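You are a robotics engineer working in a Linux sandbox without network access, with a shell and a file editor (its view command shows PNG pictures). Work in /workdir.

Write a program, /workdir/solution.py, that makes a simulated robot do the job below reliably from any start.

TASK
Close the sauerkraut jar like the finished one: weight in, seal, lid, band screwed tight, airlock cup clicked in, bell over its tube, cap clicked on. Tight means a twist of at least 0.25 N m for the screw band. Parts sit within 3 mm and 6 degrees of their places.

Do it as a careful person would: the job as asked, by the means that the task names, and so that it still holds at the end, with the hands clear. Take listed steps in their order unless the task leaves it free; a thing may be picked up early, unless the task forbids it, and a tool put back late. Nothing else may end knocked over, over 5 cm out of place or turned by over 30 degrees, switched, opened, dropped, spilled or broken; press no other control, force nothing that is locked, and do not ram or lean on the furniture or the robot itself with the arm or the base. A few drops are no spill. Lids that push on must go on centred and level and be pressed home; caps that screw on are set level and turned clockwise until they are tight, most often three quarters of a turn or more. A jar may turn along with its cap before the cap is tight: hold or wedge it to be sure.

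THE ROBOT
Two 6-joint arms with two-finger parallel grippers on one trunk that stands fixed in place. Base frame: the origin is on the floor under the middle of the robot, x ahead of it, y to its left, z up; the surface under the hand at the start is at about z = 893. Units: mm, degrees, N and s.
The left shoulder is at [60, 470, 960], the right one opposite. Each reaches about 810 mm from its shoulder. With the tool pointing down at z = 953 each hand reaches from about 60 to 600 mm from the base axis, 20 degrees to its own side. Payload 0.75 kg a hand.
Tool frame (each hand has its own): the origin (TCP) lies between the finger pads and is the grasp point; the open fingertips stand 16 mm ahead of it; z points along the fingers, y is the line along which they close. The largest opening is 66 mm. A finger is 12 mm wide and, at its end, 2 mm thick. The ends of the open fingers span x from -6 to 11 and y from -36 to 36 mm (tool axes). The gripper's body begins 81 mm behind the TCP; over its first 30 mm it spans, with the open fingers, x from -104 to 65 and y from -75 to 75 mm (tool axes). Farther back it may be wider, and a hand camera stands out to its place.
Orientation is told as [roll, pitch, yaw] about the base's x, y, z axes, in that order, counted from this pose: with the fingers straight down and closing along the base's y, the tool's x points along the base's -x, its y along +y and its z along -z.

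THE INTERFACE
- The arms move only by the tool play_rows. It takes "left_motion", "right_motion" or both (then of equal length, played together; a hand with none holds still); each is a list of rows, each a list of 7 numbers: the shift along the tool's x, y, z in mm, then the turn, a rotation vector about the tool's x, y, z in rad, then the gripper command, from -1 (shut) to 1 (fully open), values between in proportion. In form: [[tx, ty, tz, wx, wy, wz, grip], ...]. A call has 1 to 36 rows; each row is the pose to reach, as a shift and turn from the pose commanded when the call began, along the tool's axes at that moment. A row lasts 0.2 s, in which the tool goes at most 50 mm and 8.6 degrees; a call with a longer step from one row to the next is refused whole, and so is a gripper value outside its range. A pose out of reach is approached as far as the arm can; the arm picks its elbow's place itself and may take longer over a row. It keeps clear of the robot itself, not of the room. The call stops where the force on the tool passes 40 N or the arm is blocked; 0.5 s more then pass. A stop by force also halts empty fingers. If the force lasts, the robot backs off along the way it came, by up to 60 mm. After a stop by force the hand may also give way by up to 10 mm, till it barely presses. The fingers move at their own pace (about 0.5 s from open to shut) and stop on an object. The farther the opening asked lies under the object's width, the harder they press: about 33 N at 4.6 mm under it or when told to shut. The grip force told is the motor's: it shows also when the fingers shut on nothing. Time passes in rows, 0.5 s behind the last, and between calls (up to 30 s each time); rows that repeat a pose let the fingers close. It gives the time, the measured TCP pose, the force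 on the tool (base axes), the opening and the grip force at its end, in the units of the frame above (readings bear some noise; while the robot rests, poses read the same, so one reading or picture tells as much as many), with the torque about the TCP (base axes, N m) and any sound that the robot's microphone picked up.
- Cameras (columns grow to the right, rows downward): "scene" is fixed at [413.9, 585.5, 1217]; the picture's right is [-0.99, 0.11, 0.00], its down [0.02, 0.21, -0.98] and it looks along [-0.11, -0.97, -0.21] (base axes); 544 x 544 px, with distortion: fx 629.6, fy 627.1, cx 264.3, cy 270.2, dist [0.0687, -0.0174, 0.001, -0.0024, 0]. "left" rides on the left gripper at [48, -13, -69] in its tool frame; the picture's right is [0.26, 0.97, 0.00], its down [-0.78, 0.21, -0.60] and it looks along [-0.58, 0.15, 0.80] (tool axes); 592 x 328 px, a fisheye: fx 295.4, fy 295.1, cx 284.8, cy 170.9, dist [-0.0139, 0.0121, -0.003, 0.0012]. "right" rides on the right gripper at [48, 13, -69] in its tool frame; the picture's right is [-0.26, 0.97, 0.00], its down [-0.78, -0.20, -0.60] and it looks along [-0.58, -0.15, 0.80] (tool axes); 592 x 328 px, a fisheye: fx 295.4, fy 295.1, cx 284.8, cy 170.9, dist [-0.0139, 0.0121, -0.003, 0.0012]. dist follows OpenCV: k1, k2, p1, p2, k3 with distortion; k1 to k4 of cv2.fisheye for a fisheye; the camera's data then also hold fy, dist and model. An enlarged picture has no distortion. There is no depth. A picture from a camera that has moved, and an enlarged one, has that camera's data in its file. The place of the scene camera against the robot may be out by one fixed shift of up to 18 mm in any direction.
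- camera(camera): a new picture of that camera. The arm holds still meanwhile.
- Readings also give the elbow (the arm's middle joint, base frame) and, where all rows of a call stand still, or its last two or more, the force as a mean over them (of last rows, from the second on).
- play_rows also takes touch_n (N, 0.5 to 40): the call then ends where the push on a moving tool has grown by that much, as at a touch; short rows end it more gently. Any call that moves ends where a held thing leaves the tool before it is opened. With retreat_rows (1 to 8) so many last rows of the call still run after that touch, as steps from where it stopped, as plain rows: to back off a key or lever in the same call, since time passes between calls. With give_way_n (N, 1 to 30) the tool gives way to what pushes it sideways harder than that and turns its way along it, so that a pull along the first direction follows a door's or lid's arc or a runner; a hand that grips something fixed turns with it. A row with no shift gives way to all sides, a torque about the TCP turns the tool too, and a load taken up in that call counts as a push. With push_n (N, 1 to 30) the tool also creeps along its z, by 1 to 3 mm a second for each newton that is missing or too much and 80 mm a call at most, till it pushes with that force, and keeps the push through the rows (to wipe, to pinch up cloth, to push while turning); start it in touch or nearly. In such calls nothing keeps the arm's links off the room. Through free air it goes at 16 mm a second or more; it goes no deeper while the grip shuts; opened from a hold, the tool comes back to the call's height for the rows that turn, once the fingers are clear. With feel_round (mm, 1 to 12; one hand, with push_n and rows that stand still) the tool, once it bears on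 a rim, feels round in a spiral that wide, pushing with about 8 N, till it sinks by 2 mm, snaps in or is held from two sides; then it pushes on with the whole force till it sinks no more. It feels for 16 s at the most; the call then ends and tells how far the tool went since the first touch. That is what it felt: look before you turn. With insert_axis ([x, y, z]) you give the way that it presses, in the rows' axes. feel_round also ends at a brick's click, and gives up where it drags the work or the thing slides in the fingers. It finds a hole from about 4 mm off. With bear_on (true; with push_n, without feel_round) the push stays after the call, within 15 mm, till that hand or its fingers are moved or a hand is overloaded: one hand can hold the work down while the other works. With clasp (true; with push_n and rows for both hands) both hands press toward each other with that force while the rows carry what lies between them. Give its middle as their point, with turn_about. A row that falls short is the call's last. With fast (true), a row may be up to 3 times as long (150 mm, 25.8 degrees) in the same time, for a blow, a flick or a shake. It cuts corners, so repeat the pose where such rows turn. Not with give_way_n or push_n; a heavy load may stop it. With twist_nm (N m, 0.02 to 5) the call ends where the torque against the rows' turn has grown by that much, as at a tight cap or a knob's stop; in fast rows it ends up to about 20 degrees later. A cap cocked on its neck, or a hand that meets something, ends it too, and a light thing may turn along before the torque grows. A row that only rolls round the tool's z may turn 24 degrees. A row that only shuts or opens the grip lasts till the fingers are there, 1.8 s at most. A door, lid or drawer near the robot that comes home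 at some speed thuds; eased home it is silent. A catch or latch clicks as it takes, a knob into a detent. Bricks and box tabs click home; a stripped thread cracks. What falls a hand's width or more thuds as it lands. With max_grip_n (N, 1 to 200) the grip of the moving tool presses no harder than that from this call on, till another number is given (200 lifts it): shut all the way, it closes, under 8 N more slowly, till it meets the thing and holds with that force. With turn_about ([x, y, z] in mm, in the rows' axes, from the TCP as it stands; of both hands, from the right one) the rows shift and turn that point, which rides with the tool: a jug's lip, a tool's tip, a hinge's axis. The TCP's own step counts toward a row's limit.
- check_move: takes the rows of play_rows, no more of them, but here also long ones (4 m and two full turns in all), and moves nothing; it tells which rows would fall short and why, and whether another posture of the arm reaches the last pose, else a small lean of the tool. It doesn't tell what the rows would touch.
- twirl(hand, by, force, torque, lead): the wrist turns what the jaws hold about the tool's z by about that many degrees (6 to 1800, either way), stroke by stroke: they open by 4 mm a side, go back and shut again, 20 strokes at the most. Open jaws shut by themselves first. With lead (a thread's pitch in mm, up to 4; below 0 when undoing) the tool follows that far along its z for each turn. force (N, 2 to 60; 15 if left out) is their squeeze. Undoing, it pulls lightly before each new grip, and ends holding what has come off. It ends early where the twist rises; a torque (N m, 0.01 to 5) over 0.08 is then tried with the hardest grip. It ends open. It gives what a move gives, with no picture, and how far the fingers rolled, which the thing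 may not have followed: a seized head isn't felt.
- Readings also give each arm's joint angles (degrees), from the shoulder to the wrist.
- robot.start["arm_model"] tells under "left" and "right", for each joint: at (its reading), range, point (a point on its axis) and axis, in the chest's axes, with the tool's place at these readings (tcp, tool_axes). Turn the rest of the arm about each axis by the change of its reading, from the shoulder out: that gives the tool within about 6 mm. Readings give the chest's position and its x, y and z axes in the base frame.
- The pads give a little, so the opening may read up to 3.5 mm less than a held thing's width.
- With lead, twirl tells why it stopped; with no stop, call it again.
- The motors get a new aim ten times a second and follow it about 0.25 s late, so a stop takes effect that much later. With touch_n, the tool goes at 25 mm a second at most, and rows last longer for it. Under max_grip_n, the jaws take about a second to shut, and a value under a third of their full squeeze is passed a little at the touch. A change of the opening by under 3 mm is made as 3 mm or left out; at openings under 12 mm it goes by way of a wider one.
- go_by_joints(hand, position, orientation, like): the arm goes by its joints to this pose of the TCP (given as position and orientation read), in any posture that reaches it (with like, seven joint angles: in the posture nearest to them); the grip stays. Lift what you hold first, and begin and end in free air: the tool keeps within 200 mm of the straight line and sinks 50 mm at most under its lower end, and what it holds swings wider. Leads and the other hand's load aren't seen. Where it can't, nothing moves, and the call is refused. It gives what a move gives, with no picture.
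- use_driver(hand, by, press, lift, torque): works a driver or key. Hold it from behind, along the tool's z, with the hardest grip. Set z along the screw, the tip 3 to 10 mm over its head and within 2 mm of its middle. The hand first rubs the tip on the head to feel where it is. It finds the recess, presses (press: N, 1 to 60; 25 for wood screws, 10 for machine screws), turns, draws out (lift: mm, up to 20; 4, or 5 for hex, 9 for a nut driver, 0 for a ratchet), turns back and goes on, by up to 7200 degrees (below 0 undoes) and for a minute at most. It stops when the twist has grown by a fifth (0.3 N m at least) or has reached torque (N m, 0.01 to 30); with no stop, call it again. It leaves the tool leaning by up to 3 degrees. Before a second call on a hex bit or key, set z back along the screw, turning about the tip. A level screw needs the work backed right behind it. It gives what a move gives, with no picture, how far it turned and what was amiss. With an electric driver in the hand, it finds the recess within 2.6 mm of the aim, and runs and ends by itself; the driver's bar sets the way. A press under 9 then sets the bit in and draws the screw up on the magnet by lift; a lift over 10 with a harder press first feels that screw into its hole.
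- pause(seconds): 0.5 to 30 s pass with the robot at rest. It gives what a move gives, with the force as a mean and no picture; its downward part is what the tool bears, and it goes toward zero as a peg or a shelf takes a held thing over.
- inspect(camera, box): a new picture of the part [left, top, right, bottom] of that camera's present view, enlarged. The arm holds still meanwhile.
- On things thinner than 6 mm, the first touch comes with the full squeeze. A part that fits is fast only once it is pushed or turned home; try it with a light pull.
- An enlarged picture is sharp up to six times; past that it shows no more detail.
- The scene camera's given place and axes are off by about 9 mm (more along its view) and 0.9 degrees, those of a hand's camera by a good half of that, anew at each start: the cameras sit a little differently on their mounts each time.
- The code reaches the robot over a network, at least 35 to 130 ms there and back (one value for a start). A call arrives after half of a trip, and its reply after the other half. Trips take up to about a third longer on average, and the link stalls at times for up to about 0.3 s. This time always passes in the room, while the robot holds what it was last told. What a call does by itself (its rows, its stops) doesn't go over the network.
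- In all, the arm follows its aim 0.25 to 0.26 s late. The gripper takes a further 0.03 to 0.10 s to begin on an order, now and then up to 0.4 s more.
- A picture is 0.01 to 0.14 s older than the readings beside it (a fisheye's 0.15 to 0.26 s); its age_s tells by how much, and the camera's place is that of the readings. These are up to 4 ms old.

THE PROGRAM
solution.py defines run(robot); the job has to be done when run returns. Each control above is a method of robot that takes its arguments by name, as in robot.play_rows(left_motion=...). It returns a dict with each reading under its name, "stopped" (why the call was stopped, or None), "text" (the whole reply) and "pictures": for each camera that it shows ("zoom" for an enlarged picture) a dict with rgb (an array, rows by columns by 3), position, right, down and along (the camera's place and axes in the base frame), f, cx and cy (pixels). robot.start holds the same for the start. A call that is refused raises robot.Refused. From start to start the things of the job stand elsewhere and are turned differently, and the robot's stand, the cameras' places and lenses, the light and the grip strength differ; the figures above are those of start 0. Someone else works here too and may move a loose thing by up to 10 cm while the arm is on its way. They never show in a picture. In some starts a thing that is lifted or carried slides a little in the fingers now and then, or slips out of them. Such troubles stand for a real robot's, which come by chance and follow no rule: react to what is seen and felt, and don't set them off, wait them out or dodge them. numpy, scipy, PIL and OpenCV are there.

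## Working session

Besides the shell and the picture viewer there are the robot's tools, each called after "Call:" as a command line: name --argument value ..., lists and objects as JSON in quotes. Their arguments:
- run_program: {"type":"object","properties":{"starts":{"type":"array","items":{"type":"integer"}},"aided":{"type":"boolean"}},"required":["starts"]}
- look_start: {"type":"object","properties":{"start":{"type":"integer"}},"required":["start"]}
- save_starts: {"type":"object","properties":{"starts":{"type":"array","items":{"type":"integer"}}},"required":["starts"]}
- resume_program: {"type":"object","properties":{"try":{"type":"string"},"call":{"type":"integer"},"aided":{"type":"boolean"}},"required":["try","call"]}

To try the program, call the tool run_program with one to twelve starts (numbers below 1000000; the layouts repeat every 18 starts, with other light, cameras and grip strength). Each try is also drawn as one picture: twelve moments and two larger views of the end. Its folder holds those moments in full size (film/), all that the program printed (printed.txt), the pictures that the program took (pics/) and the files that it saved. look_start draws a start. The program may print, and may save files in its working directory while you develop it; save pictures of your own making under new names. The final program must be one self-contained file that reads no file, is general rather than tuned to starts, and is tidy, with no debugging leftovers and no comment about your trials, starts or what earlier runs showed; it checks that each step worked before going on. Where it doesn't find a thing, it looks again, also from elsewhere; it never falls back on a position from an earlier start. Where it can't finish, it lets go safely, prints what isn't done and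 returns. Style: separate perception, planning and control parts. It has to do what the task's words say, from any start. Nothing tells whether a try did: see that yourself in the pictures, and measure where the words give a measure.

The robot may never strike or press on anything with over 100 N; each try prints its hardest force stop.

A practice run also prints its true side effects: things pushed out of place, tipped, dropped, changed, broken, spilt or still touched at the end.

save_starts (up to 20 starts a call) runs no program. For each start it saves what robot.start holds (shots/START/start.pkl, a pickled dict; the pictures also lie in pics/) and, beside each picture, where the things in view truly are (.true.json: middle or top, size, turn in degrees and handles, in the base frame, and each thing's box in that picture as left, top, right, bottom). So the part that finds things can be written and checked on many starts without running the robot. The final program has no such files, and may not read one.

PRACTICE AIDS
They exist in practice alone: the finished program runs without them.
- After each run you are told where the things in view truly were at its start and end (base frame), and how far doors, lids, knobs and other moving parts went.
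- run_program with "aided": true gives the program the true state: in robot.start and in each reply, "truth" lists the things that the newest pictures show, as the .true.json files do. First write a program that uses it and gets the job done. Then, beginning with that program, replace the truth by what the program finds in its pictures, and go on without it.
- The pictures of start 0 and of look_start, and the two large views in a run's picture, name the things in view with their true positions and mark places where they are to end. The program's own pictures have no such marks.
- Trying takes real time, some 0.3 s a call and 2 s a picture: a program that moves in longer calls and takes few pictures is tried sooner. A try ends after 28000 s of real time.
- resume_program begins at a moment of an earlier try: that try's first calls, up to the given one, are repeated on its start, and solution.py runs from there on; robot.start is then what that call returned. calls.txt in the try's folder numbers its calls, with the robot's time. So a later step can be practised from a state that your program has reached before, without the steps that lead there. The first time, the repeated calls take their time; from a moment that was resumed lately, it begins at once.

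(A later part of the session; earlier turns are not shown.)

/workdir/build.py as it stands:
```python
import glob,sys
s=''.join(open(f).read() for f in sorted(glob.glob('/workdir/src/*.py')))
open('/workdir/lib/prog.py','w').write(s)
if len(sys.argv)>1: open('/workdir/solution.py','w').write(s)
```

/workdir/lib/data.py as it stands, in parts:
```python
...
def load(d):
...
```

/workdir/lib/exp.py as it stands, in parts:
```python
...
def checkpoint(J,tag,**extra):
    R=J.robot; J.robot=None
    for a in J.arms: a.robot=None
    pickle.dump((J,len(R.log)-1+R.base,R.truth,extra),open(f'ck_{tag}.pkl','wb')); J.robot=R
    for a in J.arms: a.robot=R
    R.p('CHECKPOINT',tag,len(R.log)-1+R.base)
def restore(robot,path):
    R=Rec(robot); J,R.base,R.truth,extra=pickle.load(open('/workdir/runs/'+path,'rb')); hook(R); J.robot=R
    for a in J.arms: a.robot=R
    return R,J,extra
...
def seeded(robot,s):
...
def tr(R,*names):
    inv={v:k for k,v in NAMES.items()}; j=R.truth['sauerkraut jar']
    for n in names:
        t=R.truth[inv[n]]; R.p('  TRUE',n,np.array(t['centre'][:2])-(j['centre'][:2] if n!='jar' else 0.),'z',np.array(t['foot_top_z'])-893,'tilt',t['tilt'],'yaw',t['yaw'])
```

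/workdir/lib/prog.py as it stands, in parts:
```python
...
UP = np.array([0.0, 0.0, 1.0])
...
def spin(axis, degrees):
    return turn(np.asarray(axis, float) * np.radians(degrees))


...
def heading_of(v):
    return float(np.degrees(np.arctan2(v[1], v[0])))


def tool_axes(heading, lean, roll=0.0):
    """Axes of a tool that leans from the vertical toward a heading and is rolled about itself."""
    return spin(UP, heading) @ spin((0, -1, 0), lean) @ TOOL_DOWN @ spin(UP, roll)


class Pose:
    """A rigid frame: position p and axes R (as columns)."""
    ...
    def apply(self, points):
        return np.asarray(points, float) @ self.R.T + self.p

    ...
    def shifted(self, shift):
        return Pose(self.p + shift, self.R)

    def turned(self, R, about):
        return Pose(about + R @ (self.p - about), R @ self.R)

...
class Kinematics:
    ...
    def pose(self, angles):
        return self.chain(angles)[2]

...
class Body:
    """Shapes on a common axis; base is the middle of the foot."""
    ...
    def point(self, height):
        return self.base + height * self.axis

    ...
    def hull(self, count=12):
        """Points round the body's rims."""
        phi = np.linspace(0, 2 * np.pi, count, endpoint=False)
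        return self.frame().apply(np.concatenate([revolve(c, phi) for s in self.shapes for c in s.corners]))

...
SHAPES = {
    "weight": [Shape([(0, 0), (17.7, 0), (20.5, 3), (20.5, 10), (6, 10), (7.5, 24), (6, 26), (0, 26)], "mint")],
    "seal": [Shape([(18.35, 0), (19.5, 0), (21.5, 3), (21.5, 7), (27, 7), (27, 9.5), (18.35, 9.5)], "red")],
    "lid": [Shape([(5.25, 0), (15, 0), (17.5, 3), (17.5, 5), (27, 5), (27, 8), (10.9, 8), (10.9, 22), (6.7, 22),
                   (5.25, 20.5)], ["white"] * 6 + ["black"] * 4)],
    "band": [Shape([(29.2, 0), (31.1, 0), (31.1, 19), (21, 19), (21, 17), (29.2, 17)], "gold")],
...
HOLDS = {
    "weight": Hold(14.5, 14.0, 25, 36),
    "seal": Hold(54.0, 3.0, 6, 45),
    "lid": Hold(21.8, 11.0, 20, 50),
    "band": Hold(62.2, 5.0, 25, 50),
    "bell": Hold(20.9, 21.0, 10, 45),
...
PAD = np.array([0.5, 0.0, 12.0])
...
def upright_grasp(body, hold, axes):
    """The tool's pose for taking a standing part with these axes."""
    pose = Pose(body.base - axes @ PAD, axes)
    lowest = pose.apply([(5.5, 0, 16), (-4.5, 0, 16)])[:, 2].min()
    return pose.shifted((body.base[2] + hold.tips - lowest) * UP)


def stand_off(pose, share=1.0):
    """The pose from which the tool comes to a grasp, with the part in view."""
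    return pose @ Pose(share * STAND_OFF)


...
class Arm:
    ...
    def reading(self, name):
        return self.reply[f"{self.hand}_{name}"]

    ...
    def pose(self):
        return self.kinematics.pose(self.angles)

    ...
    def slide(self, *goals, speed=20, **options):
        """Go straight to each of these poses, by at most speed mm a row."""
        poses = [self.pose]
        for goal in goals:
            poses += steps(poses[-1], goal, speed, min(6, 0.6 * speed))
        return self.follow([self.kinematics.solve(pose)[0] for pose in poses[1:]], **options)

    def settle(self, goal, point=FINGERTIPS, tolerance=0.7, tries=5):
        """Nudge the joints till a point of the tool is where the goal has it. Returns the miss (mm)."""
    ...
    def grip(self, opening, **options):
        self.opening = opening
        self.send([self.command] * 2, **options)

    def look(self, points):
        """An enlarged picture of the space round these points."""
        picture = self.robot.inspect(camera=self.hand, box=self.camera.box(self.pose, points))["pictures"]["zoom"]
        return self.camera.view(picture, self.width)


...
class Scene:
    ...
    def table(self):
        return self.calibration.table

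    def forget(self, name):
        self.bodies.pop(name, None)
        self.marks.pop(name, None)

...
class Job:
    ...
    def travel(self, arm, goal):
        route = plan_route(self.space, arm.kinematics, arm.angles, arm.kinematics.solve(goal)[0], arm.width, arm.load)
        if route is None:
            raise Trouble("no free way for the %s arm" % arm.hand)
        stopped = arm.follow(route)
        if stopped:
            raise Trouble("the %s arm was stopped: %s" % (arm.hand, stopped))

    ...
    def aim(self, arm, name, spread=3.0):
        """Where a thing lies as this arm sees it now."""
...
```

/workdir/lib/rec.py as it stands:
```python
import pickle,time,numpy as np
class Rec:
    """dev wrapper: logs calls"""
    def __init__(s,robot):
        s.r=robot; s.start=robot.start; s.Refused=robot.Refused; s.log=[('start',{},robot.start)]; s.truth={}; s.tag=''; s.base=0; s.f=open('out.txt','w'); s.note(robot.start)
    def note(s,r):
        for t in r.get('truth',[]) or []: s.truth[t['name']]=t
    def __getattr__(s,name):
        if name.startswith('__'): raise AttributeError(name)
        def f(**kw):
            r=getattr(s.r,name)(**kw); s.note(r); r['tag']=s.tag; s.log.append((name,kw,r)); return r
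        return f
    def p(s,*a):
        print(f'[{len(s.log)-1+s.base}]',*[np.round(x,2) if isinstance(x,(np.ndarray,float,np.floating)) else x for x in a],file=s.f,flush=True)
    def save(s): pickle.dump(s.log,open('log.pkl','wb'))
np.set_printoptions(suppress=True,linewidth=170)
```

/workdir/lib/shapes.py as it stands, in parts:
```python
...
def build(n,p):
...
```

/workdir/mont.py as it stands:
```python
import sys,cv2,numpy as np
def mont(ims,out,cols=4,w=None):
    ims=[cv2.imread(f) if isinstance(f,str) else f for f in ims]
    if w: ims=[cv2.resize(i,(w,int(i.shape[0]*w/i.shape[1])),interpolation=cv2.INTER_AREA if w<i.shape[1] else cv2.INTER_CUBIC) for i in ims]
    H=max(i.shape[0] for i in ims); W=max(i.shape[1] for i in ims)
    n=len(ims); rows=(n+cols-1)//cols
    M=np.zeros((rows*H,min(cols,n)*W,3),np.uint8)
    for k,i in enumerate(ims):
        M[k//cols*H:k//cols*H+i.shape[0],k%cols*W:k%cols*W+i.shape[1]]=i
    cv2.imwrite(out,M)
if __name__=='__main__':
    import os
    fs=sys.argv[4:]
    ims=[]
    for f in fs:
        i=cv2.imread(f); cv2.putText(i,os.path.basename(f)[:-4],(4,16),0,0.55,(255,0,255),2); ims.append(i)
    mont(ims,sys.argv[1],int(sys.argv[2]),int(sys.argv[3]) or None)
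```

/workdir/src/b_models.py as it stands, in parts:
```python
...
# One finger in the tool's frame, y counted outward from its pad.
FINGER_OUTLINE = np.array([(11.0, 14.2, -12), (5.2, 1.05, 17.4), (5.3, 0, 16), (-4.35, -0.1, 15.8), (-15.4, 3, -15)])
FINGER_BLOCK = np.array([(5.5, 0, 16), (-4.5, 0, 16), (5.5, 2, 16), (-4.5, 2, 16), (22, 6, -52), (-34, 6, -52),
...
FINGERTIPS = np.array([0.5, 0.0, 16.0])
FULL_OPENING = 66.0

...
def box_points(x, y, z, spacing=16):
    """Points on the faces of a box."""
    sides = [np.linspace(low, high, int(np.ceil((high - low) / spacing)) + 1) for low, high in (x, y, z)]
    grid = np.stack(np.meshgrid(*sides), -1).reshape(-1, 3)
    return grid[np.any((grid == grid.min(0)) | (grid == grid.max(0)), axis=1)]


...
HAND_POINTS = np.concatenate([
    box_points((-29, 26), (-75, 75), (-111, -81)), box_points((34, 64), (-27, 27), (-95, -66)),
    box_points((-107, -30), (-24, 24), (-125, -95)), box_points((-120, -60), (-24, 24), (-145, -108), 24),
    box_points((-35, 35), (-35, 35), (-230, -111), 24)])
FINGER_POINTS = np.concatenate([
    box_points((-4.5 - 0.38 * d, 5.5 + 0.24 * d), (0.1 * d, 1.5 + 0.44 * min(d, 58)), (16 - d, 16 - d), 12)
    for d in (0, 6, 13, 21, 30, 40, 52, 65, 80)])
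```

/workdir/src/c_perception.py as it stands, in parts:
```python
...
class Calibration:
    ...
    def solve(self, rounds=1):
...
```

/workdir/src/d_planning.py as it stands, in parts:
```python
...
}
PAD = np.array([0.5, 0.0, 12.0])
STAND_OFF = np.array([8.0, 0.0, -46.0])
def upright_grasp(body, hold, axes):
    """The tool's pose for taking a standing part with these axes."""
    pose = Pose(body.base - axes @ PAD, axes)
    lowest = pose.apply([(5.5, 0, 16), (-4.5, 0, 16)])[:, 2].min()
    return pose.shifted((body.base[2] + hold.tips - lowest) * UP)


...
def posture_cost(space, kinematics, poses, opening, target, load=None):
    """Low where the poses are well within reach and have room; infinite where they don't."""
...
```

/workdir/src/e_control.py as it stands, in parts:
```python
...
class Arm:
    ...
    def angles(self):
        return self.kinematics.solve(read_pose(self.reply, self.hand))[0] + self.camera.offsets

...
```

```bash
cd /workdir; cat runs/012_start3/out.txt
```

```text
[15] mount left [ 1.37 -0.1  -9.43] 0.97
[28] left errors [ 0.01 -0.02 -0.   -0.45 -0.07  3.04  0.11  0.23 -0.07] table 893.57
[43] mount right [-0.24  3.88 -0.21] 0.89
[57] right errors [-0.33 -0.01 -0.18  0.86  0.14  0.49 -0.08  0.44  0.01] table 893.31
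[57] jar [0. 0. 0.]
[57] weight [0. 0. 0.]
[57] seal [-1.61  0.02  0.3 ]
[57] lid [-2.31  0.01  0.38]
[57] bell [-1.81  0.16  0.72]
[57] band [-1.79  0.03  0.8 ]
[57] cup [0. 0. 0.]
[57] cap [-1.58  0.01  0.38]
[57] stand [0. 0. 0.]
[57] CHECKPOINT survey 57
[57] PLAN weight left 1.5 6.0
[61] aim weight [ 1.74 -2.03  0.  ] tilt 0.72 sup 0.96 0.94 169 [0.08 0.06 0.18]
[63] aim weight [ 0.52  0.06 -0.27] tilt 0.56 sup 0.94 0.93 182 [0.06 0.04 0.11]
[68] settled 0.39
[69] grip 13.4 20.7
[71] load weight [-0.92  0.22  0.25] turned 0.42 sup 0.89 0.91 131 [0.06 0.04 0.12] [0.2  0.19] w 13.4
[73] load weight [ 0.01 -0.02 -0.03] turned 0.08 sup 0.89 0.88 131 [0.06 0.05 0.12] [0.2 0.2] w 13.4
[73]   TRUE weight [0. 3.] z [144. 170.] tilt 0 yaw -136.0
[73]   TRUE jar [422. 113.] z [  0. 125.] tilt 0 yaw -100.0
[73] est [  1.94  -0.3  145.01]
[74] aim jar [ 1.07 -2.71  1.82] tilt 0.37 sup 0.71 0.82 255 [0.05 0.04 0.24]
[81] load weight [ 0.01  0.   -0.03] turned 0.02 sup 0.91 0.9 131 [0.06 0.05 0.12] [0.2 0.2] w 13.4
[81]   TRUE weight [-1.  0.] z [131. 157.] tilt 0 yaw -137.0
[81] est [  0.09  -0.41 129.79]
[81] CHECKPOINT weight 81
[82] down 126 [  1.12  -0.06 126.42] [12.5, -10.9, 4.4] 13.4 None 
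[83] down 120 [  0.06   0.34 121.04] [1.5, -2.6, -2.3] 13.4 None 
[84] down 114 [ -0.13  -0.24 115.53] [7.2, -6.2, 2.2] 13.4 None 
[85] down 108 [ -0.26  -0.22 109.44] [11.0, -10.7, 3.9] 13.4 None 
[86] down 102 [ -0.94   0.22 101.61] [-1.3, 1.0, -3.4] 13.4 None 
[87] down 96 [ 0.27  0.45 95.83] [8.9, -7.6, 4.3] 13.4 None 
[88] down 90 [-0.35 -0.3  90.83] [-0.9, 1.9, -3.9] 13.4 None 
[89] load weight [-0.01  0.03 -0.  ] turned 0.09 sup 0.67 0.68 131 [0.09 0.06 0.15] [0.21 0.22] w 13.4
[89]   TRUE weight [-1.  0.] z [ 92. 118.] tilt 1 yaw -137.0
[94] aim weight [-1.59  0.81 -1.49] tilt 0.19 sup 0.74 0.79 166 [0.1  0.08 0.25]
[94]   TRUE weight [-1.  1.] z [ 90. 116.] tilt 0 yaw -137.0
[94]   TRUE jar [421. 113.] z [  0. 125.] tilt 0 yaw -100.0
[94] PLAN seal left 5.55 21.0
[97] aim seal [ 0.59 -0.33  1.3 ] tilt 0.22 sup 1.0 0.98 255 [0.12 0.12 0.18]
[99] aim seal [-0.22  0.05  0.87] tilt 0.21 sup 1.0 0.99 296 [0.08 0.08 0.11]
[101] settled 0.65
[102] grip 26.2 5.8
[104] load seal [-1.04 -1.35  0.24] turned 1.73 sup 0.15 0.15 182 [1.08 0.85 1.2 ] [1.39 1.2 ] w 26.2
[106] load seal [-1.12 -2.11  0.56] turned 1.0 sup 0.15 0.16 186 [1.06 0.65 1.11] [1.25 1.43] w 26.2
[106]   TRUE seal [3. 0.] z [153. 164.] tilt 1 yaw -111.0
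[106]   TRUE jar [421. 113.] z [  0. 125.] tilt 0 yaw -100.0
[106] est [  0.96  -0.64 153.48]
[107] aim jar [-0.79  0.35  1.27] tilt 0.25 sup 0.69 0.75 221 [0.08 0.07 0.15]
[113] load seal [-1.21 -2.09  0.72] turned 1.11 sup 0.14 0.15 186 [0.92 0.63 1.02] [1.28 1.45] w 26.2
[113]   TRUE seal [1. 0.] z [131. 141.] tilt 0 yaw -111.0
[113] est [  0.12  -0.21 130.56]
[113] CHECKPOINT seal 113
[114] down 126 [  0.14  -0.37 125.46] [3.2, -2.8, 1.4] 26.2 None 
[115] down 123 [ -0.14  -0.3  123.67] [5.2, -5.4, 3.2] 26.2 None 
[116] down 120 [  0.51   0.   121.59] [4.1, -3.9, 7.4] 26.2 None 
[117] down 117 [  1.17  -0.11 120.  ] [-2.5, 1.9, 1.4] 26.2 None 
[118] load seal [-1.74 -0.74 -0.78] turned 1.18 sup 0.17 0.16 181 [0.89 0.6  0.94] [1.11 1.11] w 26.2
[118]   TRUE seal [1. 1.] z [123. 133.] tilt 0 yaw -113.0
[123] aim seal [0.89 1.03 0.13] tilt 1.13 sup 1.0 0.98 250 [0.12 0.09 0.22]
[123]   TRUE seal [0. 1.] z [118. 129.] tilt 1 yaw -113.0
[123]   TRUE jar [422. 113.] z [  0. 125.] tilt 0 yaw -102.0
[123] PLAN lid left 5.7 20.0
[126] aim lid [-6.6   8.6   9.66] tilt 3.16 sup 0.29 0.26 186 [0.22 0.27 0.46]
[128] aim lid [-0.4  -1.27  0.52] tilt 0.09 sup 0.91 0.95 183 [0.06 0.07 0.11]
[135] settled 0.69
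[136] grip 21.0 18.4
[138] load lid [-0.9  -0.26  0.08] turned 0.33 sup 0.78 0.9 135 [0.07 0.08 0.12] [0.35 0.39] w 21.0
[140] load lid [ 0.03  0.01 -0.12] turned 0.13 sup 0.92 0.91 139 [0.08 0.07 0.11] [0.31 0.34] w 21.0
[140]   TRUE lid [0. 1.] z [146. 168.] tilt 0 yaw -38.0
[140]   TRUE jar [422. 113.] z [  0. 125.] tilt 0 yaw -102.0
[140] est [  0.5    1.23 145.84]
[141] aim jar [-0.26  1.   -3.59] tilt 2.99 sup 0.43 0.52 90 [0.17 0.1  0.58]
[148] load lid [ 0.07 -0.01 -0.06] turned 0.21 sup 0.93 0.92 139 [0.08 0.06 0.11] [0.34 0.31] w 21.0
[148]   TRUE lid [-2.  0.] z [129. 151.] tilt 0 yaw -38.0
[148] est [ -1.28  -0.26 129.32]
[148] CHECKPOINT lid 148
[149] down 126.0 [ -0.07  -0.34 126.32] [0.2, 0.2, -1.0] 21.0 None 
[150] down 123.0 [  0.22  -0.11 123.84] [7.0, -7.0, 2.8] 21.0 None 
[151] down 120.0 [  0.67  -0.58 123.36] [1.9, -1.7, 4.6] 21.0 None 
[152] load lid [-0.12 -0.05  0.04] turned 0.46 sup 0.96 0.94 138 [0.08 0.06 0.11] [0.34 0.32] w 21.0
[152]   TRUE lid [0. 0.] z [123. 146.] tilt 1 yaw -37.0
[157] aim lid [0.14 0.67 1.35] tilt 1.09 sup 0.83 0.91 152 [0.1  0.08 0.21]
[157]   TRUE lid [0. 0.] z [123. 146.] tilt 1 yaw -38.0
[157]   TRUE jar [422. 113.] z [  0. 125.] tilt 0 yaw -101.0
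[157] PLAN band left 5.6 20.0
[160] aim band [ 1.48 -0.23  0.  ] tilt 0.2 sup 0.9 0.92 290 [0.1  0.09 0.15]
[162] aim band [-0.49  0.99 -0.27] tilt 0.19 sup 0.89 0.92 324 [0.07 0.06 0.09]
[170] settled 1.48
[171] grip 61.1 24.5
[173] load band [ 0.16  1.22 -0.03] turned 0.09 sup 0.72 0.83 281 [0.08 0.07 0.1 ] [0.16 0.17] w 61.1
[175] load band [-0.01  0.02 -0.04] turned 0.13 sup 0.72 0.8 288 [0.08 0.06 0.1 ] [0.17 0.16] w 61.1
[175]   TRUE band [0. 1.] z [150. 170.] tilt 1 yaw -154.0
[175]   TRUE jar [422. 113.] z [  0. 125.] tilt 0 yaw -101.0
[175] est [  0.62   0.77 150.78]
[176] aim jar [ 2.1  -0.7  -7.73] tilt 1.78 sup 0.49 0.51 76 [0.17 0.12 0.7 ]
[182] load band [ 0.06 -0.01 -0.06] turned 0.15 sup 0.66 0.79 286 [0.09 0.07 0.11] [0.18 0.18] w 61.1
[182]   TRUE band [1. 0.] z [127. 146.] tilt 0 yaw -154.0
[182] est [  0.4   -0.16 130.41]
[182] CHECKPOINT band 182
[183] down 126 [  1.07  -0.76 126.04] [2.7, -2.4, 1.8] 61.1 None 
[184] down 123 [  1.13  -0.32 122.58] [2.8, -1.7, 1.3] 60.8 None 
[185] down 120 [  1.66  -0.6  122.3 ] [1.1, -1.4, 4.2] 60.6 None 
[186] down 117 [  1.73  -0.58 122.21] [1.6, -2.0, 7.2] 60.6 None 
[187] down 114 [  1.82  -0.65 122.16] [3.5, -4.5, 10.7] 60.6 None 
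[188] load band [-0.9   0.03 -0.61] turned 1.32 sup 0.72 0.75 276 [0.09 0.07 0.11] [0.17 0.18] w 60.6
[188]   TRUE band [0. 0.] z [119. 138.] tilt 0 yaw -145.0
[193] aim band [ 2.56 -0.57  7.19] tilt 0.24 sup 0.79 0.85 253 [0.11 0.08 0.17]
[193]   TRUE band [0. 0.] z [119. 138.] tilt 0 yaw -145.0
[193]   TRUE jar [425. 112.] z [  0. 125.] tilt 0 yaw -101.0
[193] CHECKPOINT end 193
```

```bash
cd /workdir; cd runs/012_start3/ov; python3 ../../../mont.py /workdir/v/m.png 5 360 074* 094* 099* 104* 107* 118* 123* 126* 138* 141* 157* 173* 176* 188* 193*
```

```text
(no output)
```

View /workdir/v/m.png

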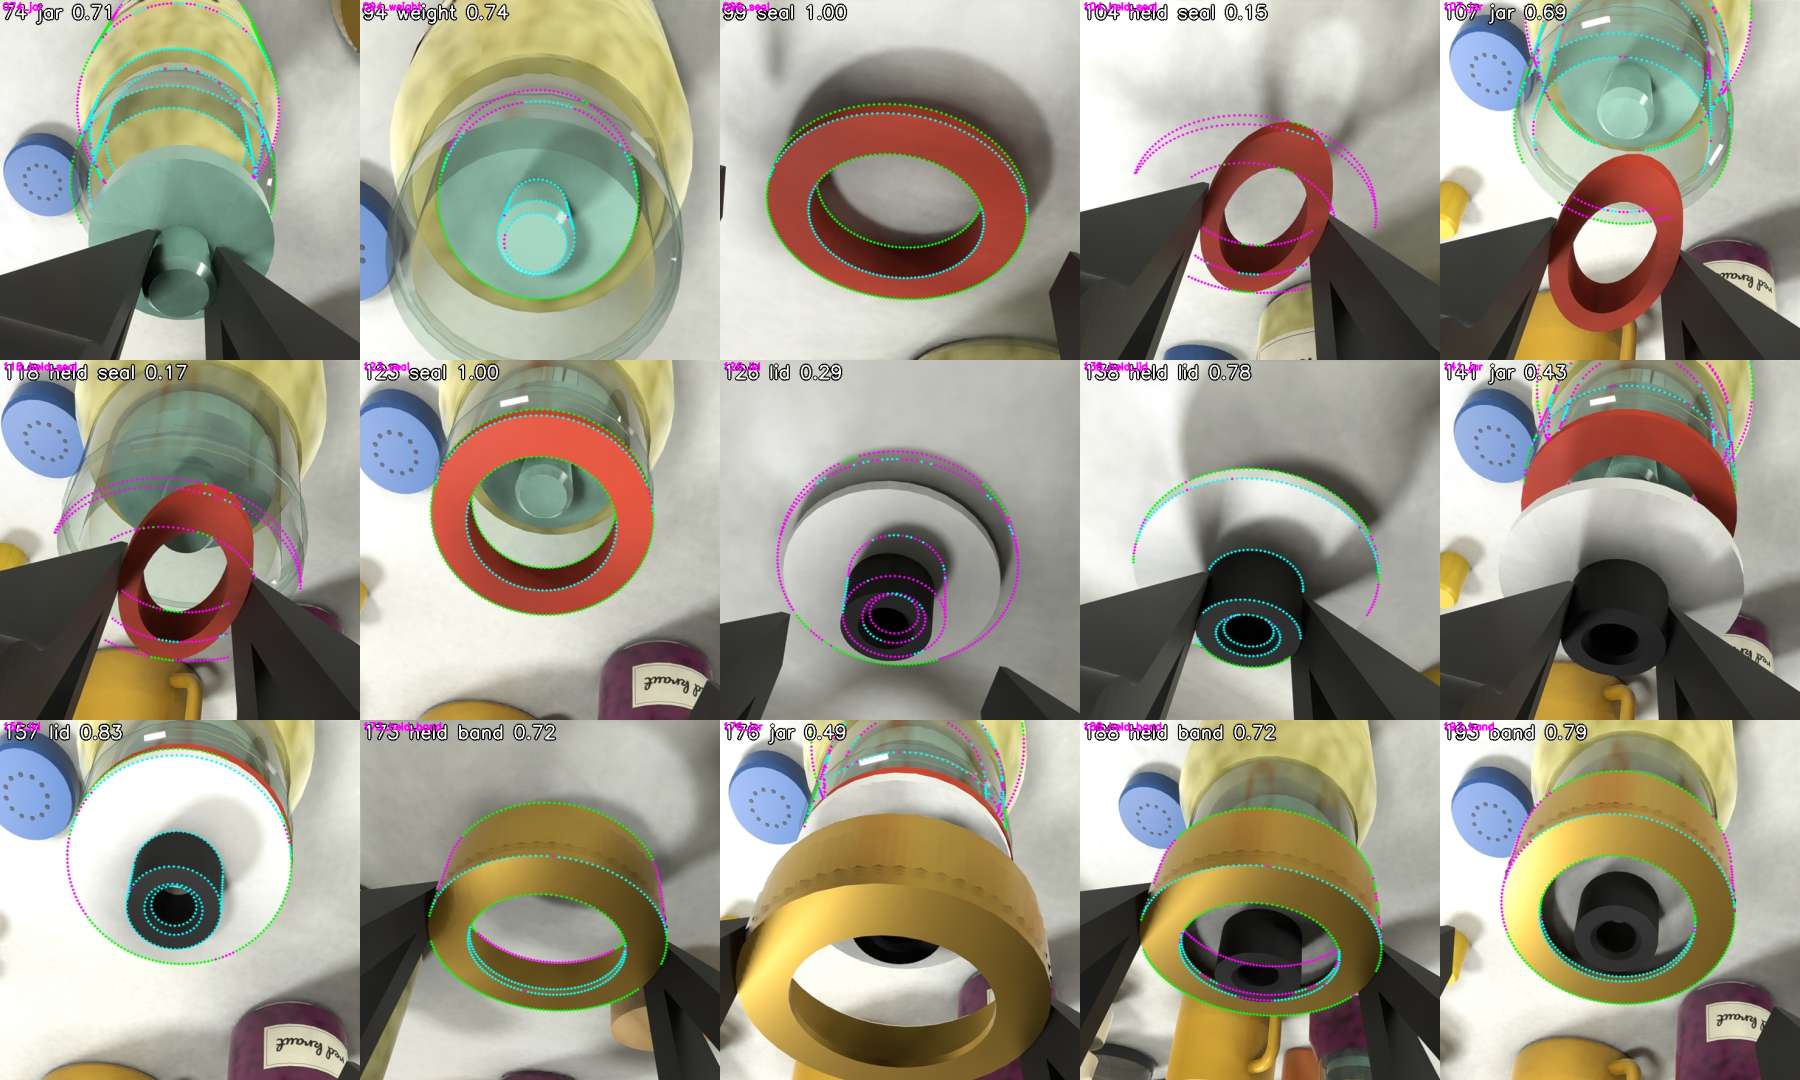

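```bash
cd /workdir
cat > solution.py <<'E'
import sys; sys.path.insert(0,'/workdir/lib')
from exp import *
def run(robot):
    R,J,x=restore(robot,'012_start3/ck_end.pkl'); arm=J.arms[0]
    try:
        J.scene.forget('band'); J.bodies['band']=Body(SHAPES['band'],J.bodies['jar'].point(119)+(2,0,0))
        b=J.aim(arm,'band',8); hold=HOLDS['band']
        axes=tool_axes(heading_of(b.base-arm.kinematics.shoulder),0)
        P=upright_grasp(b,hold,axes); arm.slide(stand_off(P,.6)); b=J.aim(arm,'band'); P=upright_grasp(b,hold,axes)
        arm.slide(P.shifted(18*UP)); arm.settle(P.shifted(18*UP)); arm.slide(P,speed=5); R.p('settle',arm.settle(P)); tr(R,'band','jar')
        checkpoint(J,'around',P=P)
        def peek():
            arm.look(b.hull()); tr(R,'band','jar','lid')
        for k in range(8):
            arm.grip(0,max_grip_n=25); w=arm.width
            T=arm.pose; c=T.apply(PAD)
            st=arm.slide(*[T.turned(spin(UP,-a),c).shifted(-a/360*3*UP) for a in(20,40,60,80)],speed=10,twist_nm=0.3)
            R.p('turn',k,w,st,arm.reading('wrist_torque'),arm.reading('contact_force'),heading_of(arm.pose.R[:,1])-heading_of(T.R[:,1]),arm.pose.p-T.p,arm.reply['text'][:0]); peek()
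            if st: R.p(arm.reply['text'])
            arm.grip(66,max_grip_n=200); T2=Pose(T.p-.7*UP,T.R); arm.slide(T2,speed=15); arm.settle(T2); peek()
    finally: R.save()
E
```

```text
(no output)
```

Call:
resume_program --try "012_start3" --call 193 --aided true

```text
start 3: the program ran to its end; ended at 407 s after 88 calls; force stops 0; side effects: none; picture: runs/013_start3/film.png
truly, at the start (base frame, mm): sauerkraut jar middle [422.0, 113.0, 955.0], turned -100.0 degrees; pickle weight middle [326.0, 250.0, 906.0], turned -129.0 degrees; jar seal middle [331.0, 138.0, 898.0], turned -113.0 degrees; airlock lid middle [383.0, -54.0, 904.0], turned -52.0 degrees; airlock bell middle [478.0, -59.0, 908.0], turned 94.0 degrees; screw band middle [441.0, 209.0, 902.0], turned -158.0 degrees; airlock cup middle [660.0, 183.0, 910.0], turned -98.0 degrees; dust cap middle [427.0, 27.0, 899.0], turned 156.0 degrees; waffle iron lid middle [470.0, -248.0, 982.0], turned to -0.0 degrees (shut 0.0, open 100.0); waffle iron dial middle [528.0, -162.0, 929.0], turned to 0.0 degrees (shut 0.0, open 90.0); airlock stand middle [532.0, 210.0, 903.0], turned -180.0 degrees; waffle iron middle [470.0, -265.0, 929.0], turned -180.0 degrees; finished kraut jar middle [620.0, 70.0, 992.0], turned -135.0 degrees; batter jug middle [634.0, -59.0, 943.0], turned 110.0 degrees
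truly, at the end (base frame, mm): sauerkraut jar middle [372.0, 163.0, 955.0], turned -161.0 degrees; pickle weight middle [374.0, 161.0, 996.0], turned 159.0 degrees; jar seal middle [373.0, 163.0, 1016.0], turned -173.0 degrees; airlock lid middle [373.0, 163.0, 1027.0], turned -95.0 degrees; airlock bell middle [478.0, -59.0, 908.0], turned 94.0 degrees; screw band middle [372.0, 163.0, 1022.0], turned 92.0 degrees; airlock cup middle [660.0, 183.0, 910.0], turned -98.0 degrees; dust cap middle [427.0, 27.0, 899.0], turned 156.0 degrees; airlock stand middle [532.0, 210.0, 903.0], turned -180.0 degrees; finished kraut jar middle [620.0, 70.0, 992.0], turned -135.0 degrees; batter jug middle [634.0, -59.0, 943.0], turned 110.0 degrees; waffle iron dial middle [528.0, -162.0, 929.0], turned to 0.0 degrees (shut 0.0, open 90.0); top baking drawer middle [540.0, 56.0, 743.0], slid to 0.0 (shut 0.0, open 392.0); waffle iron lid middle [470.0, -248.0, 982.0], turned to -0.0 degrees (shut 0.0, open 100.0); waffle iron middle [470.0, -265.0, 929.0], turned -180.0 degrees; bean measure middle [809.0, -60.0, 923.0], turned 0.0 degrees
truly, parts that move: waffle iron lid turns from 0 (shut) to 100 (open) degrees: -0 at the start, -0 to -0 on the way, -0 at the end; waffle iron dial turns from 0 (shut) to 90 (open) degrees: 0 at the start, 0 to 0 on the way, 0 at the end; top baking drawer slides from 0 (shut) to 392 (open) mm: 0 at the start, 0 to 0 on the way, 0 at the end; vacuum pump knob slides from 0 (shut) to 26 (open) mm: -0 at the start, -0 to -0 on the way, -0 at the end; vacuum canister lid turns from 0 (shut) to 102 (open) degrees: -0 at the start, -0 to -0 on the way, -0 at the end; vacuum release button slides from 0 (shut) to 3 (open) mm: -0 at the start, -0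 to -0 on the way, -0 at the end; coffee mill crank turns from 0 (shut) to 360 (open) degrees: -0 at the start, -0 to -0 on the way, -0 at the end; second baking drawer slides from 0 (shut) to 392 (open) mm: 0 at the start, 0 to 0 on the way, 0 at the end
```

```bash
cd /workdir; cat runs/013*/out.txt
```

```text
[194] aim band [ 1.73 -0.73  0.42] tilt 0.3 sup 0.8 0.86 247 [0.11 0.08 0.17]
[196] aim band [ 0.56 -1.06 -3.48] tilt 0.25 sup 0.73 0.79 300 [0.08 0.05 0.18]
[207] settle 0.66
[207]   TRUE band [0. 0.] z [119. 138.] tilt 0 yaw -145.0
[207]   TRUE jar [425. 112.] z [  0. 125.] tilt 0 yaw -101.0
[207] CHECKPOINT around 207
[209] turn 0 60.3 None [-0.04, -0.16, 0.04] [0.9, -0.5, -4.8] -79.71 [ 0.92  1.91 -0.09] 
[210]   TRUE band [1. 0.] z [119. 139.] tilt 0 yaw 136.0
[210]   TRUE jar [430. 115.] z [  0. 125.] tilt 0 yaw -123.0
[210]   TRUE lid [1. 0.] z [123. 146.] tilt 1 yaw -56.0
[218]   TRUE band [0. 0.] z [119. 138.] tilt 0 yaw 145.0
[218]   TRUE jar [423. 118.] z [  0. 125.] tilt 0 yaw -114.0
[218]   TRUE lid [1. 1.] z [123. 146.] tilt 1 yaw -47.0
[220] turn 1 60.5 None [0.17, 0.14, 0.01] [3.3, -4.0, 0.2] -79.91 [-0.8  -1.74 -0.2 ] 
[221]   TRUE band [0. 0.] z [119. 139.] tilt 0 yaw 66.0
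[221]   TRUE jar [433. 116.] z [  0. 125.] tilt 0 yaw 172.0
[221]   TRUE lid [0. 0.] z [123. 146.] tilt 1 yaw -121.0
[227]   TRUE band [-2. -1.] z [119. 141.] tilt 2 yaw 95.0
[227]   TRUE jar [416. 136.] z [  0. 128.] tilt 2 yaw -159.0
[227]   TRUE lid [-2. -1.] z [123. 147.] tilt 2 yaw -92.0
[229] turn 2 0.0 None [-0.23, -0.15, -0.02] [-9.9, 9.6, -6.3] -80.2 [-4.3  -2.57  4.9 ] 
[230]   TRUE band [0. 0.] z [119. 138.] tilt 0 yaw 99.0
[230]   TRUE jar [400. 142.] z [  0. 125.] tilt 0 yaw -158.0
[230]   TRUE lid [0. 0.] z [123. 146.] tilt 1 yaw -91.0
[235]   TRUE band [0. 0.] z [119. 138.] tilt 0 yaw 92.0
[235]   TRUE jar [377. 159.] z [  0. 125.] tilt 0 yaw -161.0
[235]   TRUE lid [0. 0.] z [123. 146.] tilt 1 yaw -94.0
[237] turn 3 0.0 None [0.24, 0.12, 0.04] [12.3, -11.5, 5.6] -79.81 [ 1.11  1.37 -2.71] 
[238]   TRUE band [0. 0.] z [119. 138.] tilt 0 yaw 92.0
[238]   TRUE jar [377. 159.] z [  0. 125.] tilt 0 yaw -161.0
[238]   TRUE lid [0. 0.] z [123. 146.] tilt 1 yaw -94.0
[242]   TRUE band [0. 0.] z [119. 138.] tilt 0 yaw 92.0
[242]   TRUE jar [372. 163.] z [  0. 125.] tilt 0 yaw -161.0
[242]   TRUE lid [1. 0.] z [123. 146.] tilt 1 yaw -95.0
[244] turn 4 0.0 None [0.22, 0.13, 0.05] [7.5, -7.4, 5.3] -80.09 [ 0.72 -0.67  3.41] 
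[245]   TRUE band [0. 0.] z [119. 138.] tilt 0 yaw 92.0
[245]   TRUE jar [372. 163.] z [  0. 125.] tilt 0 yaw -161.0
[245]   TRUE lid [1. 0.] z [123. 146.] tilt 1 yaw -95.0
[249]   TRUE band [0. 0.] z [119. 138.] tilt 0 yaw 92.0
[249]   TRUE jar [372. 163.] z [  0. 125.] tilt 0 yaw -161.0
[249]   TRUE lid [1. 0.] z [123. 146.] tilt 1 yaw -95.0
[251] turn 5 0.0 None [0.13, 0.02, -0.02] [-4.6, 4.3, -2.5] -79.89 [0.72 0.44 2.37] 
[252]   TRUE band [0. 0.] z [119. 138.] tilt 0 yaw 92.0
[252]   TRUE jar [372. 163.] z [  0. 125.] tilt 0 yaw -161.0
[252]   TRUE lid [1. 0.] z [123. 146.] tilt 1 yaw -95.0
[260]   TRUE band [0. 0.] z [119. 138.] tilt 0 yaw 92.0
[260]   TRUE jar [372. 163.] z [  0. 125.] tilt 0 yaw -161.0
[260]   TRUE lid [1. 0.] z [123. 146.] tilt 1 yaw -95.0
[262] turn 6 0.0 None [0.21, 0.15, 0.0] [5.0, -4.1, 3.3] -79.98 [-0.88 -0.76  3.05] 
[263]   TRUE band [0. 0.] z [119. 138.] tilt 0 yaw 92.0
[263]   TRUE jar [372. 163.] z [  0. 125.] tilt 0 yaw -161.0
[263]   TRUE lid [1. 0.] z [123. 146.] tilt 1 yaw -95.0
[271]   TRUE band [0. 0.] z [119. 138.] tilt 0 yaw 92.0
[271]   TRUE jar [372. 163.] z [  0. 125.] tilt 0 yaw -161.0
[271]   TRUE lid [1. 0.] z [123. 146.] tilt 1 yaw -95.0
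[273] turn 7 0.0 None [0.17, 0.11, 0.01] [6.3, -5.7, 2.7] -80.17 [ 0.11 -1.35  2.24] 
[274]   TRUE band [0. 0.] z [119. 138.] tilt 0 yaw 92.0
[274]   TRUE jar [372. 163.] z [  0. 125.] tilt 0 yaw -161.0
[274]   TRUE lid [1. 0.] z [123. 146.] tilt 1 yaw -95.0
[281]   TRUE band [0. 0.] z [119. 138.] tilt 0 yaw 92.0
[281]   TRUE jar [372. 163.] z [  0. 125.] tilt 0 yaw -161.0
[281]   TRUE lid [1. 0.] z [123. 146.] tilt 1 yaw -95.0
```

```bash
cd /workdir; cat > t.py <<'E'
import sys,time,copy; sys.path.insert(0,'lib')
from exp import *
J=pickle.load(open('runs/012_start3/ck_end.pkl','rb'))[0]; C0=J.scene.calibration
def cost(C):
    E=[];c=0
    for cam,ang,mark,p,a,cov,tilt in C.sightings:
        P=cam.kinematics.pose(ang+cam.offsets)@cam.mount; m=P.apply(p)-C.marks[mark]; aa=(P.R@a)[:2]
        c+=np.log1p((m@np.linalg.inv(P.R@cov@P.R.T)@m+aa@aa/tilt)/12)*12; E.append(np.linalg.norm(m))
    return c,np.median(E)
print(len(C0.sightings))
for d in [(0,0,0),(1.5,0,0),(3,0,0),(4.5,0,0),(6,0,0),(3,0,2),(3,0,-2),(3,1,0),(3,-1,0)]:
    C=copy.deepcopy(C0)
    for cam in C.cameras: cam.fitted=cam.fitted.shifted(d)
    C.solve(6); print(d,np.round(cost(C),2),C.cameras[0].errors.round(2),C.table.round(2))
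L=pickle.load(open('runs/012_start3/log.pkl','rb'))
print([ (n,round(b[2]['time_s']-a[2]['time_s'],1)) for a,b in zip(L[56:80],L[57:81]) for n in [b[0][:4]] if 'time_s' in a[2] and 'time_s' in b[2]])
print(L[70][2]['text'])
E
python3 t.py
```

```text
32
(0, 0, 0) [47.35  1.33] [ 0.4   0.27  0.09 -0.57 -0.76  3.16 -0.01  0.23 -0.07] 892.28
(1.5, 0, 0) [40.9   1.59] [ 0.31  0.26 -0.02 -0.57 -0.47  3.04  0.    0.04 -0.07] 892.32
(3, 0, 0) [39.63  1.42] [ 0.22  0.24 -0.13 -0.58 -0.19  2.92  0.01 -0.15 -0.07] 892.38
(4.5, 0, 0) [43.53  2.25] [ 0.13  0.23 -0.24 -0.58  0.1   2.79  0.02 -0.34 -0.06] 892.43
(6, 0, 0) [52.28  2.3 ] [ 0.04  0.21 -0.34 -0.59  0.38  2.65  0.03 -0.52 -0.06] 892.48
(3, 0, 2) [40.46  1.56] [ 0.13  0.23 -0.13 -0.57 -0.13  2.87 -0.   -0.21 -0.07] 890.58
(3, 0, -2) [40.27  1.28] [ 0.32  0.26 -0.13 -0.58 -0.25  2.97  0.02 -0.09 -0.07] 894.17
(3, 1, 0) [39.53  1.57] [ 0.34  0.28 -0.22 -0.7  -0.18  2.78  0.15 -0.1  -0.06] 892.6
(3, -1, 0) [41.19  1.32] [ 0.11  0.21 -0.04 -0.46 -0.19  3.06 -0.12 -0.19 -0.07] 892.15
[('play', 1.4), ('play', 3.0), ('play', 1.4), ('play', 1.4), ('play', 1.3), ('play', 1.4), ('play', 1.6), ('play', 1.8), ('play', 1.4), ('play', 1.4), ('play', 1.4), ('play', 1.3), ('play', 1.4)]
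time_s: 86.2
left_position: [328.3, 249.6, 943.8]
left_orientation: [0.0, -5.5, -41.8]
left_contact_force: [-0.5, 1.0, -4.7]
left_wrist_torque: [-0.21, -0.17, 0.03]
left_grip_width: 13.4
left_finger_force: 20.7
left_joint angles: [39.3, -1.3, 0.0, 114.7, 0.3, 61.2, -2.7]
left_elbow: [100.9, 437.0, 1261.1]
right_position: [229.8, -403.8, 1152.9]
right_orientation: [0.0, -0.7, 20.2]
right_contact_force: [-0.8, 1.8, 0.3]
right_wrist_torque: [-0.04, -0.02, -0.02]
right_grip_width: 65.9
right_finger_force: 0.0
right_joint angles: [21.4, -30.6, 0.0, 100.3, 0.0, 109.7, 1.1]
right_elbow: [-34.1, -507.2, 1249.0]
left joints allow a turn about the tool's z of: [170.0, -170.0]
chest position: [0.1, 0.1, 960.0]
chest axes: [[1.0, 0.0, 0.0], [0.0, 1.0, 0.0], [0.0, 0.0, 1.0]]
```

```bash
cd /workdir; python3 - <<'E'
s=open('src/b_models.py').read()
a=s.index("FINGER_OUTLINE ="); b=s.index("FULL_OPENING")
s=s[:a]+'''FINGER_OUTLINE = np.array([(13.7, 14.2, -12), (7.9, 1.05, 17.4), (8.0, 0, 16), (-1.65, -0.1, 15.8), (-12.7, 3, -15)])
FINGER_BLOCK = np.array([(8.2, 0, 16), (-1.8, 0, 16), (8.2, 2, 16), (-1.8, 2, 16), (25, 6, -52), (-31, 6, -52),
                         (30, 27, -45), (-35, 27, -45), (30, 27, -80), (-35, 27, -80), (30, 7, -80), (-35, 7, -80)])
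FINGERTIPS = np.array([3.2, 0.0, 16.0])
'''+s[b:]
s=s.replace("box_points((-29, 26), (-75, 75)","box_points((-27, 29), (-75, 75)").replace("box_points((34, 64)","box_points((36, 66)").replace("(-107, -30)","(-104, -30)").replace("(-120, -60)","(-118, -60)").replace("(-4.5 - 0.38 * d, 5.5 + 0.24 * d)","(-1.8 - 0.38 * d, 8.2 + 0.24 * d)")
open('src/b_models.py','w').write(s)
s=open('src/d_planning.py').read()
s=s.replace("PAD = np.array([0.5, 0.0, 12.0])","PAD = np.array([3.0, 0.0, 12.0])").replace("[(5.5, 0, 16), (-4.5, 0, 16)]","[(8.2, 0, 16), (-1.8, 0, 16)]")
open('src/d_planning.py','w').write(s)
s=open('lib/rec.py').read()
s=s.replace("r=getattr(s.r,name)(**kw); s.note(r);","t=time.time(); r=getattr(s.r,name)(**kw); r['wall']=(t,time.time()); s.note(r);")
open('lib/rec.py','w').write(s)
E
python3 build.py
cat > solution.py <<'E'
import sys; sys.path.insert(0,'/workdir/lib')
from exp import *
def run(robot):
    R,J,x=restore(robot,'012_start3/ck_end.pkl'); arm,hd=J.arms
    try:
        for a in J.arms: a.camera.fitted=a.camera.fitted.shifted([2.7,0,0])
        J.scene.calibration.solve(4)
        J.scene.forget('band'); J.bodies['band']=Body(SHAPES['band'],J.bodies['jar'].point(119)+(2,0,0))
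        b=J.aim(arm,'band',8); jar=Body(SHAPES['jar'],[*b.base[:2],J.scene.table]); J.scene.forget('jar'); J.bodies['jar']=jar
        J.travel(arm,Pose(jar.point(235)+(-70,80,0),tool_axes(-45,10)))
        out=heading_of(jar.base-hd.kinematics.shoulder); C=[]
        def neck(Rm,j): return Pose(j.point(98)-Rm@PAD,Rm)
        for sw in range(-60,61,10):
            for lean in(80,85,90):
                P=neck(tool_axes(out+sw,lean),jar); c=posture_cost(J.space,hd.kinematics,[P,P@Pose((0,0,-60))],66,J.stack); C.append((c+(90-lean)*.2+.05*abs(sw),sw,lean,P))
        C.sort(key=lambda e:e[0]); R.p([e[:3] for e in C[:5]]); P=C[0][3]
        J.travel(hd,P@Pose((0,0,-110))); R.p(hd.angles,hd.reading('joint angles')); J.aim(hd,'band',10); J.aim(hd,'jar',10)
        hd.slide(P@Pose((0,0,-55))); b2=J.aim(hd,'band',3); J.aim(hd,'jar',3); P=neck(P.R,Body(jar.shapes,[*b2.base[:2],J.scene.table]))
        hd.slide(P@Pose((0,0,-22))); hd.settle(P@Pose((0,0,-22))); hd.slide(P,speed=8); R.p(hd.settle(P)); hd.grip(0,max_grip_n=200); R.p('holder',hd.width,hd.reading('finger_force'))
        hd.look(hd.pose.apply([(0,-50,10),(0,50,10),(-50,0,10)])); R.camera(camera='scene'); tr(R,'jar','band')
        hold=HOLDS['band']; axes=tool_axes(heading_of(b.base-arm.kinematics.shoulder),0,-20)
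        def over(b): return Pose(b.point(20),axes)
        arm.slide(stand_off(over(b),.8)); b=J.aim(arm,'band'); P=over(b)
        arm.slide(P.shifted(18*UP)); arm.settle(P.shifted(18*UP)); arm.slide(P,speed=5); R.p('settle',arm.settle(P)); tr(R,'band','jar')
        checkpoint(J,'around',P=P,b=b)
        def peek():
            arm.look(b.hull()); t=R.truth; R.p('   rel',(t['sauerkraut jar']['yaw']-t['screw band']['yaw'])%360,'jar',t['sauerkraut jar']['yaw'],t['sauerkraut jar']['centre'],t['sauerkraut jar']['tilt'],'band',t['screw band']['foot_top_z'],'lid',t['airlock lid']['foot_top_z'])
        arm.grip(0,max_grip_n=25); peek()
        for k in range(6):
            T=arm.pose; st=arm.slide(Pose(P.p-(k+1)*.25*UP,spin(UP,-30*(k+1))@P.R),speed=10,twist_nm=0.3)
            R.p('turn',k,arm.width,st,arm.reading('wrist_torque'),arm.reading('contact_force'),arm.angles[5],arm.pose.p-P.p,hd.reading('wrist_torque')); peek()
            if st: R.p(arm.reply['text']); break
        checkpoint(J,'end',P=P,b=b)
    finally: R.save()
E
```

```text
(no output)
```

Call:
resume_program --try "012_start3" --call 193 --aided true

```text
start 3: the program ran to its end; ended at 313 s after 44 calls; force stops 0; side effects: pk jar is still touched; pk band is still touched; picture: runs/014_start3/film.png
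truly, at the start (base frame, mm): sauerkraut jar middle [422.0, 113.0, 955.0], turned -100.0 degrees; pickle weight middle [326.0, 250.0, 906.0], turned -129.0 degrees; jar seal middle [331.0, 138.0, 898.0], turned -113.0 degrees; airlock lid middle [383.0, -54.0, 904.0], turned -52.0 degrees; airlock bell middle [478.0, -59.0, 908.0], turned 94.0 degrees; screw band middle [441.0, 209.0, 902.0], turned -158.0 degrees; airlock cup middle [660.0, 183.0, 910.0], turned -98.0 degrees; dust cap middle [427.0, 27.0, 899.0], turned 156.0 degrees; waffle iron lid middle [470.0, -248.0, 982.0], turned to -0.0 degrees (shut 0.0, open 100.0); waffle iron dial middle [528.0, -162.0, 929.0], turned to 0.0 degrees (shut 0.0, open 90.0); airlock stand middle [532.0, 210.0, 903.0], turned -180.0 degrees; waffle iron middle [470.0, -265.0, 929.0], turned -180.0 degrees; finished kraut jar middle [620.0, 70.0, 992.0], turned -135.0 degrees; batter jug middle [634.0, -59.0, 943.0], turned 110.0 degrees
truly, at the end (base frame, mm): sauerkraut jar middle [425.0, 113.0, 956.0], turned -101.0 degrees; pickle weight middle [427.0, 113.0, 996.0], turned -140.0 degrees; jar seal middle [424.0, 113.0, 1017.0], turned -113.0 degrees; airlock lid middle [424.0, 113.0, 1027.0], turned -34.0 degrees; airlock bell middle [478.0, -59.0, 908.0], turned 94.0 degrees; screw band middle [425.0, 113.0, 1020.0], turned 35.0 degrees; airlock cup middle [660.0, 183.0, 910.0], turned -98.0 degrees; dust cap middle [427.0, 27.0, 899.0], turned 156.0 degrees; airlock stand middle [532.0, 210.0, 903.0], turned -180.0 degrees; finished kraut jar middle [620.0, 70.0, 992.0], turned -135.0 degrees; top baking drawer middle [540.0, 56.0, 743.0], slid to 0.0 (shut 0.0, open 392.0); batter jug middle [634.0,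 -59.0, 943.0], turned 110.0 degrees; waffle iron dial middle [528.0, -162.0, 929.0], turned to 0.0 degrees (shut 0.0, open 90.0); waffle iron lid middle [470.0, -248.0, 982.0], turned to -0.0 degrees (shut 0.0, open 100.0); waffle iron middle [470.0, -265.0, 929.0], turned -180.0 degrees; bean measure middle [809.0, -60.0, 923.0], turned 0.0 degrees
truly, parts that move: waffle iron lid turns from 0 (shut) to 100 (open) degrees: -0 at the start, -0 to -0 on the way, -0 at the end; waffle iron dial turns from 0 (shut) to 90 (open) degrees: 0 at the start, 0 to 0 on the way, 0 at the end; top baking drawer slides from 0 (shut) to 392 (open) mm: 0 at the start, 0 to 0 on the way, 0 at the end
```

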